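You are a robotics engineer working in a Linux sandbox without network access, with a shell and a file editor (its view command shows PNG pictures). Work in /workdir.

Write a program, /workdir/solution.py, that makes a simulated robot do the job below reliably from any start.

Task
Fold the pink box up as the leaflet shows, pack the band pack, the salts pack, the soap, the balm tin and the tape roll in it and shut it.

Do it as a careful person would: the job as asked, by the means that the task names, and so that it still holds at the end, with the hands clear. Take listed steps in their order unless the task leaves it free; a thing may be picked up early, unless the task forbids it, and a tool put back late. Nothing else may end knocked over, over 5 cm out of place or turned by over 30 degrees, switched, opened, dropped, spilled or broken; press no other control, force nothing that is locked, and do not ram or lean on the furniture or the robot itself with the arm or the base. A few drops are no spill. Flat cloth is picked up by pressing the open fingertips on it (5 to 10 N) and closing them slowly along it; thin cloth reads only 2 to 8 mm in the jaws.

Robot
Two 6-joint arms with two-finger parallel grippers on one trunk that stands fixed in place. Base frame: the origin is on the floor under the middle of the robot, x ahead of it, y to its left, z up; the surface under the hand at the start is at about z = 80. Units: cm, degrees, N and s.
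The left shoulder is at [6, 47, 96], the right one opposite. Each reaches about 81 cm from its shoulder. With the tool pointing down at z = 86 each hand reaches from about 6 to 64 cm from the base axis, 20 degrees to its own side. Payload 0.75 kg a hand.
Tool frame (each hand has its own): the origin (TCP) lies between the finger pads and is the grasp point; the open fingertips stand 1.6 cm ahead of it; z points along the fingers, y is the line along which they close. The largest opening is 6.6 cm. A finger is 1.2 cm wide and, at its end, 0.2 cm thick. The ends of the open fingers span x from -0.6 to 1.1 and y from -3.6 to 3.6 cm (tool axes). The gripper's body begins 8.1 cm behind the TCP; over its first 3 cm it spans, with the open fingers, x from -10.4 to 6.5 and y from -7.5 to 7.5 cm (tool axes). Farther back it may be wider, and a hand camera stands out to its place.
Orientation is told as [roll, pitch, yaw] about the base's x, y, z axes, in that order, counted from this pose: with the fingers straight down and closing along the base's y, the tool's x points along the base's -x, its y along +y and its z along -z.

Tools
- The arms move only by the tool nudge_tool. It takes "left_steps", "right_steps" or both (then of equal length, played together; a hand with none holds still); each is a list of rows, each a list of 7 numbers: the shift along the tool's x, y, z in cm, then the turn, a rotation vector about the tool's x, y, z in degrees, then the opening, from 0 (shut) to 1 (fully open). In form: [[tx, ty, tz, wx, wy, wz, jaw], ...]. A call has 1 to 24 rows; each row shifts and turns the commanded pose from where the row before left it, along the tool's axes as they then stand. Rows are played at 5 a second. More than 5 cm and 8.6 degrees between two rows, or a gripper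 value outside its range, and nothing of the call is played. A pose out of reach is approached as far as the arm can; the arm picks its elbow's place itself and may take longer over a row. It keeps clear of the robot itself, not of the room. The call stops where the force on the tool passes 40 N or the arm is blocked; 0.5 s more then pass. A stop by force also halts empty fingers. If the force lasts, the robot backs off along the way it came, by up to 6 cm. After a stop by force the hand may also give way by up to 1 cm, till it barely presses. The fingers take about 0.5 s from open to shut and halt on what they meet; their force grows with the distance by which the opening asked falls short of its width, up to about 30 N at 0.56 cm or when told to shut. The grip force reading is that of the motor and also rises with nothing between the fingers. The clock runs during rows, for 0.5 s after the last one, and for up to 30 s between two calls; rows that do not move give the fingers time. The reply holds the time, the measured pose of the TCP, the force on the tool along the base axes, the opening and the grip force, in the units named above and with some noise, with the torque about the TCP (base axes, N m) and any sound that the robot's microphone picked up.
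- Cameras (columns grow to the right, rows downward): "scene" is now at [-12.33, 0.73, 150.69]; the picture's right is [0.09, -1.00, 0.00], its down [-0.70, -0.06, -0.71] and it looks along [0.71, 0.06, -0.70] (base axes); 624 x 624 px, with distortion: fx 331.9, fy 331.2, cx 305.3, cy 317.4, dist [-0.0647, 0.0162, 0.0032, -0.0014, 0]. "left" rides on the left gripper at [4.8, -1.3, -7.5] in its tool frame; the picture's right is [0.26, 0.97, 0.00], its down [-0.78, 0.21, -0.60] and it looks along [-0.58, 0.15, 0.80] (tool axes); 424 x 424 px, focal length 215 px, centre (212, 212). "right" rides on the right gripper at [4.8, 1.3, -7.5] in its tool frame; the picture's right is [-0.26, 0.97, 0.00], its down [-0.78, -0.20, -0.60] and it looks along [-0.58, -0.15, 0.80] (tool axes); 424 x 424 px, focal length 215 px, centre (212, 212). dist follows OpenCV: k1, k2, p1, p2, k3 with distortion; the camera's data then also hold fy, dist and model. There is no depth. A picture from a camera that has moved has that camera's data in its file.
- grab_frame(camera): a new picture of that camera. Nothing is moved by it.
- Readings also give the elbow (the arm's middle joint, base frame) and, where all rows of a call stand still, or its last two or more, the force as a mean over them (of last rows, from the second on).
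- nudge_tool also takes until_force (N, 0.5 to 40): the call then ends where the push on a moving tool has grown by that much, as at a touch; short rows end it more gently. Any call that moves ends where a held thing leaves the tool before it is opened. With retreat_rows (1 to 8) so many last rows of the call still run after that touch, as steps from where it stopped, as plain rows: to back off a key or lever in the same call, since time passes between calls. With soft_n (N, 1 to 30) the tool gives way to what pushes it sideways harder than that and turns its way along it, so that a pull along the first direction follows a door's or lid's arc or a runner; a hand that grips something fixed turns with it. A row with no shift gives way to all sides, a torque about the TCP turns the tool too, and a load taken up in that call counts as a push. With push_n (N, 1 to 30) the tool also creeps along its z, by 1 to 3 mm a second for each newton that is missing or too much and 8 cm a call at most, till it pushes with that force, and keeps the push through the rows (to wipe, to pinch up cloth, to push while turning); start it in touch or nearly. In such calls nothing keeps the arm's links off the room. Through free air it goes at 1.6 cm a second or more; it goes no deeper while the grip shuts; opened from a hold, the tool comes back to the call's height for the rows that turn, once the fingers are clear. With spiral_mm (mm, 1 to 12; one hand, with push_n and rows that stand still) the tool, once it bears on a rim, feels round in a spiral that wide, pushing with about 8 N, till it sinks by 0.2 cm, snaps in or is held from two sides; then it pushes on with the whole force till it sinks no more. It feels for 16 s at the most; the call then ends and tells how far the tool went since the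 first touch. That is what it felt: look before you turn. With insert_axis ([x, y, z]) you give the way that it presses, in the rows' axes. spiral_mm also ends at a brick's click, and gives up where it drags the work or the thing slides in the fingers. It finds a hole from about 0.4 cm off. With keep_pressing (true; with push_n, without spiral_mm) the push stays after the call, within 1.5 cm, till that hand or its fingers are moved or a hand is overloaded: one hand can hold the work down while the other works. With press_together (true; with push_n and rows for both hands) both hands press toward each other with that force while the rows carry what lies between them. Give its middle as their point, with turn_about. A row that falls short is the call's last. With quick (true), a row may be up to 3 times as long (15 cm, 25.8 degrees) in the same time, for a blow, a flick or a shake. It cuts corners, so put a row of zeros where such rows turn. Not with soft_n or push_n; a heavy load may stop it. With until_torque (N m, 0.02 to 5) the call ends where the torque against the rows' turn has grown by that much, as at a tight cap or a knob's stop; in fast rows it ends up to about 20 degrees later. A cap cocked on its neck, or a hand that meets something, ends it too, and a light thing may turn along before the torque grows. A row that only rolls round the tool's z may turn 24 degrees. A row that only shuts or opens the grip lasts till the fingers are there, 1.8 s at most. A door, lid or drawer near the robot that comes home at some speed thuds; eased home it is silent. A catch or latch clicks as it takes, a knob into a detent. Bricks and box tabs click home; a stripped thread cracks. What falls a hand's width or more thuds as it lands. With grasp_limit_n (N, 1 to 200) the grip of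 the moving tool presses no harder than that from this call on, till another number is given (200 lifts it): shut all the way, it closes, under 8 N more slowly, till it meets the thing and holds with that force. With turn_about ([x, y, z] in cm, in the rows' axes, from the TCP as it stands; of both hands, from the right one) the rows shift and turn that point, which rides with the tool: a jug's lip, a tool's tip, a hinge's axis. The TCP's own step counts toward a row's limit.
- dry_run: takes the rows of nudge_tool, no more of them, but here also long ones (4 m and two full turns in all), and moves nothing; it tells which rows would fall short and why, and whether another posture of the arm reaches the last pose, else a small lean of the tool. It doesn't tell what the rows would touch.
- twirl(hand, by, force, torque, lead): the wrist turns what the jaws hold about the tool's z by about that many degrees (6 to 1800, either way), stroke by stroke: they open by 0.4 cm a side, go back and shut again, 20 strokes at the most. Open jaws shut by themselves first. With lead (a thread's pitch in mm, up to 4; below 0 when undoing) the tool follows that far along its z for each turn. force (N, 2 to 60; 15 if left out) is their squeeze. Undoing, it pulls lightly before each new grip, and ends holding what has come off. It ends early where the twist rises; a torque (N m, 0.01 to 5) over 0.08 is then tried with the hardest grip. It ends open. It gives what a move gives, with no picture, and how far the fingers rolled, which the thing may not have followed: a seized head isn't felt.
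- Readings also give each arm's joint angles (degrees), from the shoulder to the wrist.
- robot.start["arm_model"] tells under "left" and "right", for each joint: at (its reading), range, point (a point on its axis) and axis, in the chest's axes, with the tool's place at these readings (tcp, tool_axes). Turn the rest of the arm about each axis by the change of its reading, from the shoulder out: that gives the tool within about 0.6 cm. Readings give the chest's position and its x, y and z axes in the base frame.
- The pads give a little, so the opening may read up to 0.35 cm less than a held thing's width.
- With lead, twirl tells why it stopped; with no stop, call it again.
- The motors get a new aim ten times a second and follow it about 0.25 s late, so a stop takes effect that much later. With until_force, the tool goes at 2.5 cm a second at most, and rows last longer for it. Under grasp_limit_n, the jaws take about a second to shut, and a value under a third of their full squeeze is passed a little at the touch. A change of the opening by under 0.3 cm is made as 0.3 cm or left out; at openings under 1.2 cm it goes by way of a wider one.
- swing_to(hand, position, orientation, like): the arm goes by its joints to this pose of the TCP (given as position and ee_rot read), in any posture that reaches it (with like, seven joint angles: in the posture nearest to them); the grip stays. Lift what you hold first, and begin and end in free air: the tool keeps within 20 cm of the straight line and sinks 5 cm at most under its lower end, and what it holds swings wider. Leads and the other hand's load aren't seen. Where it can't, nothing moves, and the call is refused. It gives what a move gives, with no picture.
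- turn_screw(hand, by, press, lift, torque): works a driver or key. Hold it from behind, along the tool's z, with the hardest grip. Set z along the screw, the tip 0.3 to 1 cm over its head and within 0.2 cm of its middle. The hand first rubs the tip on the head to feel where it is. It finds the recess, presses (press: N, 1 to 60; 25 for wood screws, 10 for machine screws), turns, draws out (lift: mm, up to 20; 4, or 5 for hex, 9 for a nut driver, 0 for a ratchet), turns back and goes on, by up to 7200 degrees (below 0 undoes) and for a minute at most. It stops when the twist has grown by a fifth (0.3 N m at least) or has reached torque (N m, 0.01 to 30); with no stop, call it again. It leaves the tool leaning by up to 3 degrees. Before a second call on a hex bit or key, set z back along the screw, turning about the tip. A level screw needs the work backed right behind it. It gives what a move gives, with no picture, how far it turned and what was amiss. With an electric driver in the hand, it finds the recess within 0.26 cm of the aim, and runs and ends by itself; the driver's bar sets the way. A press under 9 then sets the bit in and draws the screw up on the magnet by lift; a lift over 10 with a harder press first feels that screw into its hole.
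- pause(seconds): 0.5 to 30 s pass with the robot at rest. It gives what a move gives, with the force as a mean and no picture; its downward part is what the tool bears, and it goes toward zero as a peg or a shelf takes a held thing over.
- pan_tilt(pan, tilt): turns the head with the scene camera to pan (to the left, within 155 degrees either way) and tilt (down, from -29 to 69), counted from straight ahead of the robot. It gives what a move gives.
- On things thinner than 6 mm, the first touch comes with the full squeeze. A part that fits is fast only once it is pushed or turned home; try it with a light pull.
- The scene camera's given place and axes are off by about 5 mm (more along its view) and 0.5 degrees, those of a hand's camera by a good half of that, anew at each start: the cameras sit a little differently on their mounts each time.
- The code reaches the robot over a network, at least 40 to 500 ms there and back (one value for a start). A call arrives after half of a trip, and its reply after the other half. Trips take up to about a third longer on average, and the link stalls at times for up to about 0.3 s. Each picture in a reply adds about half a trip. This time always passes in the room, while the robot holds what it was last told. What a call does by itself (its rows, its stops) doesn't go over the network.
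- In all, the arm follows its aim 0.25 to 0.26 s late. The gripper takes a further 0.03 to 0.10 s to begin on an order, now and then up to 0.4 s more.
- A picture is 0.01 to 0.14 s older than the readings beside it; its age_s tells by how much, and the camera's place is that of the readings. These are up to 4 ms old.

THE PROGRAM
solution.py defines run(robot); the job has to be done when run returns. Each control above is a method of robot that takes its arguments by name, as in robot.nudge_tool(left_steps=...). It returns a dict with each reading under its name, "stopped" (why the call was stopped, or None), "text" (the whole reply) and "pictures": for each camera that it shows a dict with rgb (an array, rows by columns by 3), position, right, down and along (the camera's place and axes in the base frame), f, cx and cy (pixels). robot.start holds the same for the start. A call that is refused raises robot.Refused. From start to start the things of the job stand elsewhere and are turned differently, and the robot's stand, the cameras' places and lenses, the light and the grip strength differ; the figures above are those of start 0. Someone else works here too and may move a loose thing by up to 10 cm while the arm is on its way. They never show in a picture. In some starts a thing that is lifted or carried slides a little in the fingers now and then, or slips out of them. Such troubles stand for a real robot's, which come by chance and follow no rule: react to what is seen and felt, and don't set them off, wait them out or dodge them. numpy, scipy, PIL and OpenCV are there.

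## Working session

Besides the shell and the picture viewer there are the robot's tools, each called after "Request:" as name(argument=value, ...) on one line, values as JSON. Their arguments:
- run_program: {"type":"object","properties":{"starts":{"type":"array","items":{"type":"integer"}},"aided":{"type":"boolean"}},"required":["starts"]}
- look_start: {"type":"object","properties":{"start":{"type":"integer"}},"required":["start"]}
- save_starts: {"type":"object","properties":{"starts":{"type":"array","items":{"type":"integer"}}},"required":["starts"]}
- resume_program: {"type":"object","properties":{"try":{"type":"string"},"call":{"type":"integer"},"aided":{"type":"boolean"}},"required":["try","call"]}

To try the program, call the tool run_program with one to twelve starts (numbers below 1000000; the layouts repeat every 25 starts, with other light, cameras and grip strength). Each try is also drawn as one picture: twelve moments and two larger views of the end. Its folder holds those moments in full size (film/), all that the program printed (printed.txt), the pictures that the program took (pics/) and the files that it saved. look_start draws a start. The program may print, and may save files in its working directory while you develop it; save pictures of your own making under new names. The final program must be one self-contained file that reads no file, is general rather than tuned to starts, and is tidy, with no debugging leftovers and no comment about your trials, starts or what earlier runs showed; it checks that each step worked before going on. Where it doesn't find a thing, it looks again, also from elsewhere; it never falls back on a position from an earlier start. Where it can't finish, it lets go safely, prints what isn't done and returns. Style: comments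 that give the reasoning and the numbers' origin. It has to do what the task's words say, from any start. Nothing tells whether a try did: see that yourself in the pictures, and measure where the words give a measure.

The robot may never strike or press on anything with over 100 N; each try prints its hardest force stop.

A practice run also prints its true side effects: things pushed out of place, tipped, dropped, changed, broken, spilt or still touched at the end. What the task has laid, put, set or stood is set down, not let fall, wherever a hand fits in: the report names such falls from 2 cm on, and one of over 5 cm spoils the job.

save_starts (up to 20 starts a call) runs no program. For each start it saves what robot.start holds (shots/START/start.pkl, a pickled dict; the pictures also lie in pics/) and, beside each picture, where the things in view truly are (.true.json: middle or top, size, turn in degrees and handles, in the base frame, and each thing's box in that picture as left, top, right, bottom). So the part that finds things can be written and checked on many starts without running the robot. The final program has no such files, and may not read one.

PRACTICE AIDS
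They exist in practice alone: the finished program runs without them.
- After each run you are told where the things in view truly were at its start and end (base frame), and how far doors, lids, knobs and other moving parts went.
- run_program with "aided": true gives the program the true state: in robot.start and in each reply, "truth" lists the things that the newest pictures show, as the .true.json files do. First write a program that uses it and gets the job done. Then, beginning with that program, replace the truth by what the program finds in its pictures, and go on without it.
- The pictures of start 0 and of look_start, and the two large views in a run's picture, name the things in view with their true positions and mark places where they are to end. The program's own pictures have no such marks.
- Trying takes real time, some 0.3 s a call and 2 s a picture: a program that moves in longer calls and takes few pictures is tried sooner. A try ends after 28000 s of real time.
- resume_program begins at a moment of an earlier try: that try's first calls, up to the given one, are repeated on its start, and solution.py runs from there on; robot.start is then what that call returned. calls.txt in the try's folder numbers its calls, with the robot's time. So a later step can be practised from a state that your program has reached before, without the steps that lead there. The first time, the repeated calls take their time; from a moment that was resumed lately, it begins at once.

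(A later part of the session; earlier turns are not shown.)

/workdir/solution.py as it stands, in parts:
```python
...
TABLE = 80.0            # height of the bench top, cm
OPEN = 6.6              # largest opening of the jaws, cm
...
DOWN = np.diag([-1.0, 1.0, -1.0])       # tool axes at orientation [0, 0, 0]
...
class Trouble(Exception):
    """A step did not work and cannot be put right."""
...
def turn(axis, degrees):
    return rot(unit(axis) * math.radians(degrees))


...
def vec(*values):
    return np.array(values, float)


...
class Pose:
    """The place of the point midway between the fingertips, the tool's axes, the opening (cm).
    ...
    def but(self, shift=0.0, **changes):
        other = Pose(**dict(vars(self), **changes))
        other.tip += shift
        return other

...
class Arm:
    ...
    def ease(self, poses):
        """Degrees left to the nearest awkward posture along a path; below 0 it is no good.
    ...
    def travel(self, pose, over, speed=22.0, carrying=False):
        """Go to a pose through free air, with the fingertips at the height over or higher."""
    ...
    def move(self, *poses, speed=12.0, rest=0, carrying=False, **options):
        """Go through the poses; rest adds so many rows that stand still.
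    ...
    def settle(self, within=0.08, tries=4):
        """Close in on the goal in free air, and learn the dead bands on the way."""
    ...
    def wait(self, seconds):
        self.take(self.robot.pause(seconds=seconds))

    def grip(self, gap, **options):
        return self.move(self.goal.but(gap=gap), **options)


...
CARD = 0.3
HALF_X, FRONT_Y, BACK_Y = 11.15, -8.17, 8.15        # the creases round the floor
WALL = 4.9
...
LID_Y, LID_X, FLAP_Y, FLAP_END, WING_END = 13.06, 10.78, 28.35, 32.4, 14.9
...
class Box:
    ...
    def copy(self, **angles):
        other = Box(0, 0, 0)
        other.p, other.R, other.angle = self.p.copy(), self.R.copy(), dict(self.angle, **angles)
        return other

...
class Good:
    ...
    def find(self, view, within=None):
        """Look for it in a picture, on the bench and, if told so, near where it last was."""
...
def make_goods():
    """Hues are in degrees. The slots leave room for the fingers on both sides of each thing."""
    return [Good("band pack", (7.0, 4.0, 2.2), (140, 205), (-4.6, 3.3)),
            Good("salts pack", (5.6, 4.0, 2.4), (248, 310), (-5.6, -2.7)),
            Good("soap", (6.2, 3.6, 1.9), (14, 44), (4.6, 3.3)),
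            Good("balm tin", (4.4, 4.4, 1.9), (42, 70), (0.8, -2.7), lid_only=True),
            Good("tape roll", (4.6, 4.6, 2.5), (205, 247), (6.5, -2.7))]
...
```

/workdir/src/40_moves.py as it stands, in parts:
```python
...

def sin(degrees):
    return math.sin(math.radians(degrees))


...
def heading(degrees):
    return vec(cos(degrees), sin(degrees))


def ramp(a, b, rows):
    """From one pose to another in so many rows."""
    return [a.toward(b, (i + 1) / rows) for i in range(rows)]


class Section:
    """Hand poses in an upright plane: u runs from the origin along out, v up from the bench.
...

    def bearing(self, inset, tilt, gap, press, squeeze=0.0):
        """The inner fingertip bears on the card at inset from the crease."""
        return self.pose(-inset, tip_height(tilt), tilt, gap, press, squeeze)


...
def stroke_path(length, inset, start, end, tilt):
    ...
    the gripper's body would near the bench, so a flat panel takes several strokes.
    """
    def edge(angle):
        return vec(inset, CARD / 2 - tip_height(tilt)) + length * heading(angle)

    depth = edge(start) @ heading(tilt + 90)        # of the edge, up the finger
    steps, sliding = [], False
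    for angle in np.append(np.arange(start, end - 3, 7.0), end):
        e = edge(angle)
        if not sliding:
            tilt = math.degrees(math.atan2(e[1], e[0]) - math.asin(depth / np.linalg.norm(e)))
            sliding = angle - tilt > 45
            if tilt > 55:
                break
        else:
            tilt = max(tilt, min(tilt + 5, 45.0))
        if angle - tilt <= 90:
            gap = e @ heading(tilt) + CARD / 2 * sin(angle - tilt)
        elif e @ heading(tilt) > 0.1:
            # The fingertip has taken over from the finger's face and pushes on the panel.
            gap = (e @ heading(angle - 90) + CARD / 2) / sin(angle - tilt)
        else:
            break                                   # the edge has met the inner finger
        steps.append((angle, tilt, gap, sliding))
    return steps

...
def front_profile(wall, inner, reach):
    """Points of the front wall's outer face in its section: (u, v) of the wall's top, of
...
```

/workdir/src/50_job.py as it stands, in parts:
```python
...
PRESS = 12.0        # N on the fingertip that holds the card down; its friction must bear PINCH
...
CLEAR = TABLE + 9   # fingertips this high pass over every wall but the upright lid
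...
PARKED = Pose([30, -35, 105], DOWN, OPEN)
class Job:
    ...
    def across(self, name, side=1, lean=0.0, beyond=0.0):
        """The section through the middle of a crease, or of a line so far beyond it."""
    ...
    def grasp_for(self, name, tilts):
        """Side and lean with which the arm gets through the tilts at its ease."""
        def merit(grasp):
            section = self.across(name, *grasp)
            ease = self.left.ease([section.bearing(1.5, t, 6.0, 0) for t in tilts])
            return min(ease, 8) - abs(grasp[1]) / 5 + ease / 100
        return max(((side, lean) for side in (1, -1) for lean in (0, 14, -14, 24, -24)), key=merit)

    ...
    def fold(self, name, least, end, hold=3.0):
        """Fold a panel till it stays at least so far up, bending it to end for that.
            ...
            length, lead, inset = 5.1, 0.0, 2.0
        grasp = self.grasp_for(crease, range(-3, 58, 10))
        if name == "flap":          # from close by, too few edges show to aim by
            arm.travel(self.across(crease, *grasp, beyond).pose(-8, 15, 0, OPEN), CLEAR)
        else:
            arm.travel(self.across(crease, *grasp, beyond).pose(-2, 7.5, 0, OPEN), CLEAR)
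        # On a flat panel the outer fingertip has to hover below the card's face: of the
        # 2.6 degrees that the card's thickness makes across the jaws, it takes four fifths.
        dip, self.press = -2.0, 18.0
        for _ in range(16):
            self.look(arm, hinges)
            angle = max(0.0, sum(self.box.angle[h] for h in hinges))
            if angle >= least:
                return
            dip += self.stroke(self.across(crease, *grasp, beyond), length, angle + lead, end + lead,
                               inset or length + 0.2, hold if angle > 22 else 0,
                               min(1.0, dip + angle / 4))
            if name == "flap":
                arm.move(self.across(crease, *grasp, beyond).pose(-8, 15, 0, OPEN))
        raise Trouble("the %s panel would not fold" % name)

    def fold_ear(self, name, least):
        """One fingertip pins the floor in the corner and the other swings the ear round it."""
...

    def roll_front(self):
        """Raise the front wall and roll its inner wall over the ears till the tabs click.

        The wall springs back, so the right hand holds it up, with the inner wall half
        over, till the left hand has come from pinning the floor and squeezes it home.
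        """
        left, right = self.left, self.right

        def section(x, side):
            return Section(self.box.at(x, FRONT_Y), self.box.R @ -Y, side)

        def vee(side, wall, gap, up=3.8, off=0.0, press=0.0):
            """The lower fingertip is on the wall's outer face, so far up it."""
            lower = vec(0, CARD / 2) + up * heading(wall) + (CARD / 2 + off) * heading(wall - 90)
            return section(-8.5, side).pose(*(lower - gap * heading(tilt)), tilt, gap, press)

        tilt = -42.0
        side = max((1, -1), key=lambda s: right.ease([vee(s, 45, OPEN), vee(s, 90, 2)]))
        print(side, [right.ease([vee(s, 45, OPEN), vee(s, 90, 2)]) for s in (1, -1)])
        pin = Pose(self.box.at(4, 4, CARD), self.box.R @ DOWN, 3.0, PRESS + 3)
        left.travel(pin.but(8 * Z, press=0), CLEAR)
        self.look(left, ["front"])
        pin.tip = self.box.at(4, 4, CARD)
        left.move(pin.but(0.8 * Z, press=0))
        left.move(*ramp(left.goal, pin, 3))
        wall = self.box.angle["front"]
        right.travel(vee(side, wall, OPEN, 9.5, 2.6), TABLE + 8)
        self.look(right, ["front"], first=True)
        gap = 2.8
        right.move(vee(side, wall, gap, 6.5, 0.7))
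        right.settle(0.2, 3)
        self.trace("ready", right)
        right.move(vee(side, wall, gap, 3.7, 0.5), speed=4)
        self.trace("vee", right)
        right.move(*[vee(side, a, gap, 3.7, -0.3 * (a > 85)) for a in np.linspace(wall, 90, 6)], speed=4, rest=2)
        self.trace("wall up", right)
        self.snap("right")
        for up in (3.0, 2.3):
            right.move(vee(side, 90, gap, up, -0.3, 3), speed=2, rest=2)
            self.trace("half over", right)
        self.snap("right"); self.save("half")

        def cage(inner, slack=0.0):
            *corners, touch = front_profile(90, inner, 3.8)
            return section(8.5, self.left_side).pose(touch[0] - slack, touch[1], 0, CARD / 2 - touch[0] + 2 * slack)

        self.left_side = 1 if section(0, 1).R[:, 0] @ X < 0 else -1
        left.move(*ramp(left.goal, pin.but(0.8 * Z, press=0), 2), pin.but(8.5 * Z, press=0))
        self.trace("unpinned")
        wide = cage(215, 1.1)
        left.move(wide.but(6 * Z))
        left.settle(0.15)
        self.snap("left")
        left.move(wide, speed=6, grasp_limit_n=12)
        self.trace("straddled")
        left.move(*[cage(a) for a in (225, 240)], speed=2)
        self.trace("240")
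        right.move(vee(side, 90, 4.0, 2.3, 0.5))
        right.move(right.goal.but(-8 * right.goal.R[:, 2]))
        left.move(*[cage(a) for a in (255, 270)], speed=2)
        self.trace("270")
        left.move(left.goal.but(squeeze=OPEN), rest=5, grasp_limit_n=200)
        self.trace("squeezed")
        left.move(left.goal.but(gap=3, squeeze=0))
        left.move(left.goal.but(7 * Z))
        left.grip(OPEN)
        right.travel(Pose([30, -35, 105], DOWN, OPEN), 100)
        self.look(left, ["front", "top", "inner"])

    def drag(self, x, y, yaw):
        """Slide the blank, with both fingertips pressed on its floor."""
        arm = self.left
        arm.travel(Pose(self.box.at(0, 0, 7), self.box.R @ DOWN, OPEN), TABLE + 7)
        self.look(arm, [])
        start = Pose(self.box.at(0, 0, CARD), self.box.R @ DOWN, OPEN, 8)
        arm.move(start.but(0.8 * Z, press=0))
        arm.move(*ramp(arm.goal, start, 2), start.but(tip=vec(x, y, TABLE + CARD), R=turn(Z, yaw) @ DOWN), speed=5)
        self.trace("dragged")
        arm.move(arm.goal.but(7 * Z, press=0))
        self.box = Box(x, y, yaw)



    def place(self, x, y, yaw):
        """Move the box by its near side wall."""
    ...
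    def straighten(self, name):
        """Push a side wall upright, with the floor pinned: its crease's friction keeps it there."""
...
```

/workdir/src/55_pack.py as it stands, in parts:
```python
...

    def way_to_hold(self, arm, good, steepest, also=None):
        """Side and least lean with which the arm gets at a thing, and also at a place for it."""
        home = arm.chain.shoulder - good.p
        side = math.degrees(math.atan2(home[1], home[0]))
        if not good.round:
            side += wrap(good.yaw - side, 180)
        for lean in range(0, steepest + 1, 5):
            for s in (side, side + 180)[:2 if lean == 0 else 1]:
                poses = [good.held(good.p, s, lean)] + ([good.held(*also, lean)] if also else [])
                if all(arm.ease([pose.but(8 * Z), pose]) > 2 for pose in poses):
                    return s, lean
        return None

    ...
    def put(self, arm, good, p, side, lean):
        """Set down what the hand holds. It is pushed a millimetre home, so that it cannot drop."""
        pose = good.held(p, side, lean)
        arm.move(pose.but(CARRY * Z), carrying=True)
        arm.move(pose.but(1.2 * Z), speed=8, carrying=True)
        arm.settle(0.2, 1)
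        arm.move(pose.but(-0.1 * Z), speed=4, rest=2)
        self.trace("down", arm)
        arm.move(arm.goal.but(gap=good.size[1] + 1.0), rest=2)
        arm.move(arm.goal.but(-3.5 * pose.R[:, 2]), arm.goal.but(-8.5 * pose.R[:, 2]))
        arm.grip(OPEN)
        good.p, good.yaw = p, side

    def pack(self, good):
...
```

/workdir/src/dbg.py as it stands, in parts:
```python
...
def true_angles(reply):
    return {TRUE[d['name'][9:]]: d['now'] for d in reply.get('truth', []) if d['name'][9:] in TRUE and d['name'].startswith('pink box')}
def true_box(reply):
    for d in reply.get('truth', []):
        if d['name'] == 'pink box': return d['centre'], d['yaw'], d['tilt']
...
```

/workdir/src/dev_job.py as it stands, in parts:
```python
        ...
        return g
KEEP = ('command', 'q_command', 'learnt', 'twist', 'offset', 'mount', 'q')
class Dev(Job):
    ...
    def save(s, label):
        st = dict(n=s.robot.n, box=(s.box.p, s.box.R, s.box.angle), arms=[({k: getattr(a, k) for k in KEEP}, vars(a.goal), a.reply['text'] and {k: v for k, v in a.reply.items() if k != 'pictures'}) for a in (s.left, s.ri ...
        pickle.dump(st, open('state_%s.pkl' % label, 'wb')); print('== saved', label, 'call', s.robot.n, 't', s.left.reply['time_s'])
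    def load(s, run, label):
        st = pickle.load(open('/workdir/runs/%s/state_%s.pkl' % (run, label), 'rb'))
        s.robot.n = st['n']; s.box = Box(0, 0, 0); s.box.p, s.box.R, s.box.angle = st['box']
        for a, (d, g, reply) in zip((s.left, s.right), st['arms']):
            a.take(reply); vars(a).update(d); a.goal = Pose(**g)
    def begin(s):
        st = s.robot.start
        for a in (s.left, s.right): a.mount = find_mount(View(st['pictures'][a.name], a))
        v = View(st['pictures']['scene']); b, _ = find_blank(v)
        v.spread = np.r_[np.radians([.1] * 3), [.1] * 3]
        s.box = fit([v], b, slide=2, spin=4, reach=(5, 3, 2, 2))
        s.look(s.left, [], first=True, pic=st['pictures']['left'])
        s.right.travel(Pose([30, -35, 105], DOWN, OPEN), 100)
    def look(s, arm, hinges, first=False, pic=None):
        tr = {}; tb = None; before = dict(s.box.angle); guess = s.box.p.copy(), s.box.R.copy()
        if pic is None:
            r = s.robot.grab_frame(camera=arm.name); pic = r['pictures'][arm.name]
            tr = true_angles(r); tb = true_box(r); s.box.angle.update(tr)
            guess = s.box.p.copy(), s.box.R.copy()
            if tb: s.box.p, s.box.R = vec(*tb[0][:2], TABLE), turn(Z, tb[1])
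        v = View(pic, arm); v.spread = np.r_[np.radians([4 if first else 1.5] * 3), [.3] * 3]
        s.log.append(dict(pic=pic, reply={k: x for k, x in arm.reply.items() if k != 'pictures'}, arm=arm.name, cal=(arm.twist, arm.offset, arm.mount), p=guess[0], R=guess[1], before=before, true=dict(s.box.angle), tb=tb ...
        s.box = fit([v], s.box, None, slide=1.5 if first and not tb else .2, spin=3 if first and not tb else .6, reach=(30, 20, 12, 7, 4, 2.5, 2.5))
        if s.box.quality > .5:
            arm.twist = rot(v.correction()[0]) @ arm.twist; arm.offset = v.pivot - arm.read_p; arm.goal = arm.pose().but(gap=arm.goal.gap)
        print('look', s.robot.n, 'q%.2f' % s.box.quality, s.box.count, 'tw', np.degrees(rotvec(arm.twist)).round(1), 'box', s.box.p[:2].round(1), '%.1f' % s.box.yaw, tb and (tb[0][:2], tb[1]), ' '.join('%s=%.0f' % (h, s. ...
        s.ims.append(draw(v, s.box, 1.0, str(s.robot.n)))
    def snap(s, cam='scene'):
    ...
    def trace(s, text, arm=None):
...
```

```bash
cd /workdir && cp -r src src_ctx7 && python3 - <<'EOF'
import re
p='src/40_moves.py'; s=open(p).read()
s=s.replace('''        e = edge(angle)
        if not sliding:
            tilt = math.degrees(math.atan2(e[1], e[0]) - math.asin(depth / np.linalg.norm(e)))
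            sliding = angle - tilt > 45
            if tilt > 55:
                break
        else:
            tilt = max(tilt, min(tilt + 5, 45.0))
''','''        e = edge(angle)
        if not sliding:
            tilt = bearing(e) - math.degrees(math.asin(depth / np.linalg.norm(e)))
            sliding = angle - tilt > 45
            if tilt > 55:
                break
        if sliding:
            # The edge stays a centimetre up the finger: a push low on the panel would shove the box.
            tilt = max(tilt, min(bearing(e) - 14, angle - 46, 45.0))
''')
s=s.replace('''def ramp(a, b, rows):''','''def bearing(v):
    return math.degrees(math.atan2(v[1], v[0]))


def ramp(a, b, rows):''')
s=s.replace("def bearing(self, inset","def pinning(self, inset")
s+='''

class LidPoses:
    """Hand poses at the lid, given the angles of the back wall, the lid and the tuck flap."""

    def __init__(self, box):
        self.section = Section(box.at(LID_GRASP, BACK_Y), box.R @ Y, -1)

    @staticmethod
    def corner(back, lid):
        """The crease between the lid and its flap."""
        return vec(0, CARD / 2) + WALL * heading(back) + (FLAP_Y - LID_Y) * heading(back + lid)

    def holding(self, back, lid, flap, gap=0.0, up=2.0):
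        """The jaws have the flap by its faces, with their tips so far from its crease."""
        tilt = back + lid + flap - 90
        inner = self.corner(back, lid) + up * heading(tilt + 90) - gap / 2 * heading(tilt)
        return self.section.pose(*inner, tilt, gap)

    def pushing(self, back, lid, tilt, gap=OPEN, inset=3.35, off=0.0, press=0.0):
        """The outer fingertip is on the lid's outer face, at inset from the flap's crease."""
        outer = (self.corner(back, lid) - inset * heading(back + lid)
                 + (CARD / 2 + off) * heading(back + lid - 90))
        return self.section.pose(*(outer - gap * heading(tilt)), tilt, gap, press)

    def tucking(self, lid, flap):
        """The inner fingertip is on the flap as well, 1.6 cm from its edge, and bends it in."""
        chord = (-3.35 * heading(90 + lid) + CARD / 2 * heading(lid)
                 - 2.4 * heading(90 + lid + flap) - CARD / 2 * heading(lid + flap))
        return self.pushing(90, lid, bearing(chord), np.linalg.norm(chord))


'''
s=s.replace("def sin(degrees):","LID_GRASP = -3.0     # both hands work the lid at this x, which the right one can still reach\n\n\ndef sin(degrees):",1)
open(p,'w').write(s)

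p='src/50_job.py'; s=open(p).read()
s=s.replace(".bearing(",".pinning(")
a=s.index("    def roll_front(self):"); b=s.index("    def drag(self")
s=s[:a]+'''    def roll_front(self):
        """Raise the front wall and roll its inner wall over the ears.

        The wall springs back, so the right hand holds it up, with the inner wall half
        over, till the left hand has come from pinning the floor and squeezes it home.
        """
        left, right = self.left, self.right

        def vee(wall, gap, up, off, press=0.0):
            """The lower fingertip is on the wall's outer face, so far up it."""
            lower = vec(0, CARD / 2) + up * heading(wall) + (CARD / 2 + off) * heading(wall - 90)
            return self.at_front(-8.5, side).pose(*(lower - gap * heading(tilt)), tilt, gap, press)

        def cage(inner, slack=0.0):
            *_, touch = front_profile(90, inner, 3.8)
            return self.at_front(8.5).pose(touch[0] - slack, touch[1], 0, CARD / 2 - touch[0] + 2 * slack)

        side = -1
        for tilt in (-42, -46, -50, -54):       # a flatter hand reaches farther
            if right.ease([vee(45, OPEN, 3.8, 0), vee(90, 2, 3.8, 0)]) > 4:
                break
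        pin = Pose(self.box.at(4, 4, CARD), self.box.R @ DOWN, 3.0, PRESS + 3)
        left.travel(pin.but(8 * Z, press=0), CLEAR)
        self.look(left, ["front"])
        pin.tip = self.box.at(4, 4, CARD)
        left.move(pin.but(0.8 * Z, press=0))
        left.move(*ramp(left.goal, pin, 3))
        wall = self.box.angle["front"]
        right.travel(vee(wall, OPEN, 9.5, 2.6), TABLE + 8)
        self.look(right, [], first=True)
        gap = 2.8
        right.move(vee(wall, gap, 6.5, 0.7))
        right.settle(0.2, 3)
        right.move(vee(wall, gap, 3.7, 0.5), speed=4)
        self.trace("vee tilt %d" % tilt, right)
        right.move(*[vee(a, gap, 3.7, -0.3 * (a > 85)) for a in np.linspace(wall, 90, 6)], speed=4, rest=2)
        self.trace("wall up", right)
        for up in (3.0, 2.3):
            right.move(vee(90, gap, up, -0.3, 3), speed=2, rest=2)
        self.trace("half over", right)
        self.save("half")

        left.move(*ramp(left.goal, pin.but(0.8 * Z, press=0), 2), pin.but(8.5 * Z, press=0))
        wide = cage(215, 1.1)
        left.move(wide.but(6 * Z))
        left.settle(0.15)
        left.move(wide, speed=6, grasp_limit_n=12)
        self.trace("straddled")
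        left.move(*[cage(a) for a in (225, 240)], speed=2)
        self.trace("240")
        right.move(vee(90, 4.0, 2.3, 0.5))
        right.move(right.goal.but(-8 * right.goal.R[:, 2]))
        left.move(*[cage(a) for a in (255, 270)], speed=2)
        self.trace("270")
        left.move(left.goal.but(squeeze=OPEN), rest=5, grasp_limit_n=200)
        self.trace("squeezed")
        left.move(left.goal.but(gap=3, squeeze=0))
        left.move(left.goal.but(7 * Z))
        left.grip(OPEN)
        right.travel(PARKED, 100)
        self.look(left, ["front", "top", "inner"])

    def at_front(self, x, side=1):
        return Section(self.box.at(x, FRONT_Y), self.box.R @ -Y, side)

    def click_tabs(self):
        """Squeeze the foot of the double wall at each tab; home, it is 0.85 cm thick in the jaws."""
        arm, home = self.left, True
        for x in (6, -6):
            foot = self.at_front(x).pose(-0.8, 1.0, 0, 1.0)
            arm.travel(foot.but(7 * Z, gap=OPEN), TABLE + 7)
            self.look(arm, [])
            foot = self.at_front(x).pose(-0.8, 1.0, 0, 1.0)
            wide = foot.but(self.box.R @ Y * 0.6, gap=5.0)
            arm.move(wide.but(6 * Z), wide, speed=8)
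            arm.move(foot.but(squeeze=1.0), speed=2, rest=5, grasp_limit_n=200)
            self.trace("tab")
            home &= 0.5 < arm.width < 1.05
            arm.move(foot.but(gap=4.0), rest=2)
            arm.move(arm.goal.but(7 * Z))
        arm.grip(OPEN)
        self.look(arm, ["front", "top", "inner"])
        return home

'''+s[b:]
s=s.replace('''            if angle >= least:
                return
            dip +=''','''            # More strokes add next to nothing once two have gone the whole way.
            if angle >= least or angle >= least - 4 and near_misses >= 1:
                return
            near_misses += angle >= least - 6
            dip +=''').replace("dip, self.press = -2.0, 18.0","dip, self.press, near_misses = -2.0, 18.0, 0")
open(p,'w').write(s)

p='src/35_goods.py'; s=open(p).read()
s=s.replace("(-4.6, 3.3)","(-4.2, 2.9)").replace("(4.6, 3.3)","(4.2, 2.9)")
open(p,'w').write(s+"\n\n")
p='src/55_pack.py'; s=open(p).read()
s=s.replace("good.size[1] + 1.0), rest=2)","good.size[1] + 0.8), rest=2)")
s=s.replace('''    def way_to_hold(''','''    def search(self, good):
        """Look for a thing with the head, and then with each hand from above the bench."""
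        self.left.travel(Pose(self.box.at(-2, 10, 16), self.box.R @ DOWN, OPEN), CLEAR)
        if good.find(self.view()):
            return
        for arm, y in ((self.left, 6), (self.right, -14), (self.right, -28)):
            for x in (32, 44):
                arm.travel(Pose([x, y, TABLE + 16], DOWN, OPEN), TABLE + 16)
                seen = good.find(self.view(arm))
                if seen or x == 44 and arm is self.right:
                    self.right.travel(PARKED, TABLE + 16)
                if seen:
                    return
            self.left.travel(Pose(self.box.at(-2, 10, 16), self.box.R @ DOWN, OPEN), CLEAR)
        raise Trouble("the %s is nowhere to be seen" % good.name)

    def way_to_hold(''')
s+='''
    def pack_all(self):
        self.goods = make_goods()
        self.left.travel(Pose(self.box.at(-2, 10, 16), self.box.R @ DOWN, OPEN), CLEAR)
        view = self.view()
        for good in self.goods:
            if not good.find(view):
                self.search(good)
            self.trace("seen %s %s %.0f" % (good.name, good.p, good.yaw))
        places = np.array([good.p for good in self.goods])
        self.handover = vec(max(36, places[:, 0].min() + 2), max(2, places[:, 1].max() + 11), TABLE)
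        for good in self.goods:
            self.pack(good)
'''
open(p,'w').write(s)
open('src/57_lid.py','w').write('''
    # ------------------------------------------------------------ shutting

    def chock(self, y, z):
        """The right hand's open fingertips, as a stop before the front wall."""
        for lean in (40, 44, 48, 52):
            # The gripper's body sinks as the hand leans.
            pose = Pose(self.box.at(LID_GRASP, FRONT_Y, 2.8 + 0.12 * (lean - 40)),
                        self.box.R @ turn(Z, 90) @ turn(Y, -lean) @ DOWN, OPEN)
            if self.right.ease([pose]) > 2:
                break
        return pose.but(self.box.R @ vec(0, y, z))

    def look_at_lid(self, hinges):
        high = LidPoses.corner(self.box.angle["back"], self.box.angle["lid"])[1] + 13
        self.left.travel(LidPoses(self.box).section.pose(12, max(15, high), 0, OPEN), CLEAR)
        self.look(self.left, hinges)
        return [self.box.angle[name] for name in ("back", "lid", "flap")]

    def raise_back(self):
        """Swing the lid up by its flap, along the arc that bends the back wall's crease.

        A fresh crease is stiff till it yields, and soft from then on. The one that yields
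        first takes the whole bend, and pushing the lid over works only if that is this one.
        """
        arm, at, flap = self.left, LidPoses(self.box), self.box.angle["flap"]
        back, lid = self.box.angle["back"], self.box.angle["lid"]
        arm.travel(at.holding(back, lid, flap, 4.0, 6.5), CLEAR)
        arm.move(at.holding(back, lid, flap, 4.0), speed=6)
        arm.move(at.holding(back, lid, flap), rest=3, grasp_limit_n=12)
        self.trace("flap held")
        arc = [(6, 6), (12, 10)] + [(b, 10) for b in range(20, 71, 10)]
        if arm.move(*[at.holding(b, l, flap) for b, l in arc if b > back], speed=5):
            arm.wait(8)
            self.trace("back up")
            arm.move(*[at.holding(b, l, flap) for b, l in ((58, 6), (48, 3), (40, 0))], speed=8)
        arm.grip(4.0)
        arm.move(arm.goal.but(-5 * arm.goal.R[:, 2]))

    def push_over(self):
        """Push the back wall up and the lid down, tuck the flap in and press the lid home."""
        arm, at = self.left, LidPoses(self.box)
        back, lid = self.box.angle["back"], self.box.angle["lid"]

        def behind(b, l, **place):
            return at.pushing(b, l, max(-70, b + l - 160), **place)

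        arm.travel(behind(back, lid, inset=-5, off=2.5), TABLE + 20)
        arm.move(behind(back, lid, off=1.2), speed=8)
        # The back wall goes first: its crease is the softer, and the push has more leverage on it.
        way = [(b, l) for b, l in ((40, 13), (55, 17), (70, 22), (80, 32)) if b + l > back + lid]
        done = arm.move(*[behind(b, l) for b, l in way + [(86, 42)]], speed=7)
        self.trace("over")
        self.right.move(self.chock(-4, 1.2))
        self.right.travel(PARKED, TABLE + 6)
        done = done and arm.move(*[at.tucking(l, f) for l, f in (
            (48, 45), (55, 65), (60, 90), (66, 108), (72, 108), (77, 106))], speed=3)
        self.trace("tucked")
        if done:
            arm.move(at.pushing(90, 82, 8, 4.5), at.pushing(90, 88, -8, 6), at.pushing(90, 90, -10, 6), speed=2)
            self.trace("down")
            # Held for a while, the creases lose some of the spring that the flap has to bear.
            arm.move(at.pushing(90, 90, -10, 6, press=4), rest=3)
            arm.wait(10)
            self.trace("pressed")
        arm.move(arm.goal.but(1.5 * Z, press=0), arm.goal.but(5 * Z, press=0, gap=OPEN), speed=3)
        arm.move(arm.goal.but(14 * Z))

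    def shut(self):
        left, right = self.left, self.right
        self.look_at_lid(["flap"])
        right.travel(self.chock(-5, 6.2), TABLE + 9)
        self.look(right, [])
        right.move(self.chock(-1.8, 0))
        right.settle(0.2, 2)
        right.move(self.chock(-0.3, 0), speed=3)
        self.look_at_lid([])
        self.save("chocked")
        self.raise_back()
        self.box.angle.update(back=26, lid=9)
        self.look_at_lid(["back", "lid", "flap"])
        self.save("raised")
        self.push_over()
        self.box.angle.update(back=89, lid=92, flap=88)
        self.look(left, ["back", "lid", "flap"])
''')
open('src/x14.py','w').write('''STEPS = ['side-', 'sides', 'ears', 'inner', 'front', 'placed', 'roll', 'tabs', 'far', 'near', 'station', 'packed', 'shut']
def script(J):
    if FROM: J.load(*FROM)
    else:
        J.begin(); J.home = J.box.p[:2].copy()
    cx, cy0 = J.home
    near, cy, low = np.clip(cx, 39.5, 44.5), max(cy0 + 1.5, 22), max(22, cy0 - 9.5)
    def at(x, y):
        if abs(J.box.p[0] - x) > 1.2 or abs(J.box.p[1] - y) > 1.5 or abs(J.box.yaw) > 4: J.place(x, y, 0)
    for step in STEPS[STEPS.index(FROM[1]) + 1 if FROM else 0:STEPS.index(TO) + 1]:
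        if step == 'side-':
            if J.left.ease([J.across('side-', *J.grasp_for('side-', range(-3, 58, 10))).pinning(1.5, t, 6, 0) for t in range(-3, 58, 10)]) < 0:
                J.drag(near, cy, J.box.yaw)
            J.fold('side-', 88, 150, 10)
        if step == 'sides': at(39.5, cy); J.fold('side+', 88, 150, 10)
        if step == 'ears':
            for e in ('front ear+', 'back ear+'): J.fold_ear(e, 62)
            at(near, cy)
            for e in ('front ear-', 'back ear-'): J.fold_ear(e, 62)
        if step == 'inner': at(39.5, cy); J.fold('inner', 70, 160)
        if step == 'front': J.fold('front', 38, 88)
        if step == 'placed': J.straighten('side+'); J.place(39.5, low, 0)
        if step == 'roll': J.roll_front()
        if step == 'tabs':
            if J.box.angle['front'] < 80 or not J.click_tabs(): raise Trouble('roll')
        if step == 'far':
            at(39.5, low); J.fold_ear('back ear+', 86); J.fold('wing+', 93, 172, 8); J.fold('flap', 60, 130, 3)
        if step == 'near':
            at(near, low); J.fold_ear('back ear-', 86); J.fold('wing-', 93, 172, 8)
        if step == 'station': at(40, low)
        if step == 'packed': J.pack_all()
        if step == 'shut': J.shut()
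        J.snap(); J.save(step)
''')
p='src/dev_job.py'; s=open(p).read()
s=s.replace("st = dict(n=s.robot.n,","st = dict(n=s.robot.n, extra={k: getattr(s, k) for k in ('home',) if hasattr(s, k)},")
s=s.replace("s.robot.n = st['n'];","vars(s).update(st.get('extra', {})); s.robot.n = st['n'];")
s=s.replace('''        if pic is None:
            r = s.robot.grab_frame(camera=arm.name); pic = r['pictures'][arm.name]
            tr = true_angles(r); tb = true_box(r); s.box.angle.update(tr)''','''        scene = s.robot.start['pictures'].get('scene')
        if pic is None:
            r2 = s.robot.grab_frame(camera='scene'); scene = r2['pictures']['scene']
            r = s.robot.grab_frame(camera=arm.name); pic = r['pictures'][arm.name]
            tr = dict(true_angles(r2), **true_angles(r)); tb = true_box(r) or true_box(r2); s.box.angle.update(tr)''')
s=s.replace("s.log.append(dict(pic=pic,","s.log.append(dict(n=s.robot.n, pic=packpic(pic), scene=packpic(scene), known=tr, first=first,")
s=s.replace("KEEP = (","def packpic(p): return dict(p, rgb=cv2.imencode('.png', p['rgb'])[1])\nKEEP = (")
open(p,'w').write(s)
EOF
cat > mk.sh <<'EOF'
cd /workdir; cat src/[0-5]*.py src/dbg.py src/dev_job.py src/$1.py > solution.py; echo "FROM = ${2:-None}; TO = '${3:-shut}'" >> solution.py; python3 -m py_compile solution.py
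EOF
sh mk.sh x14; df -h /workdir | tail -1; du -sh runs; du -sh runs/032*/* | sort -h | tail -4
```

```text
/dev/vda        252G  2.1G   80G   3% /
532M	runs
2.9M	runs/032_start16/sheet.png
3.3M	runs/032_start12/sheet.png
14M	runs/032_start12/log.pkl
23M	runs/032_start16/log.pkl
```

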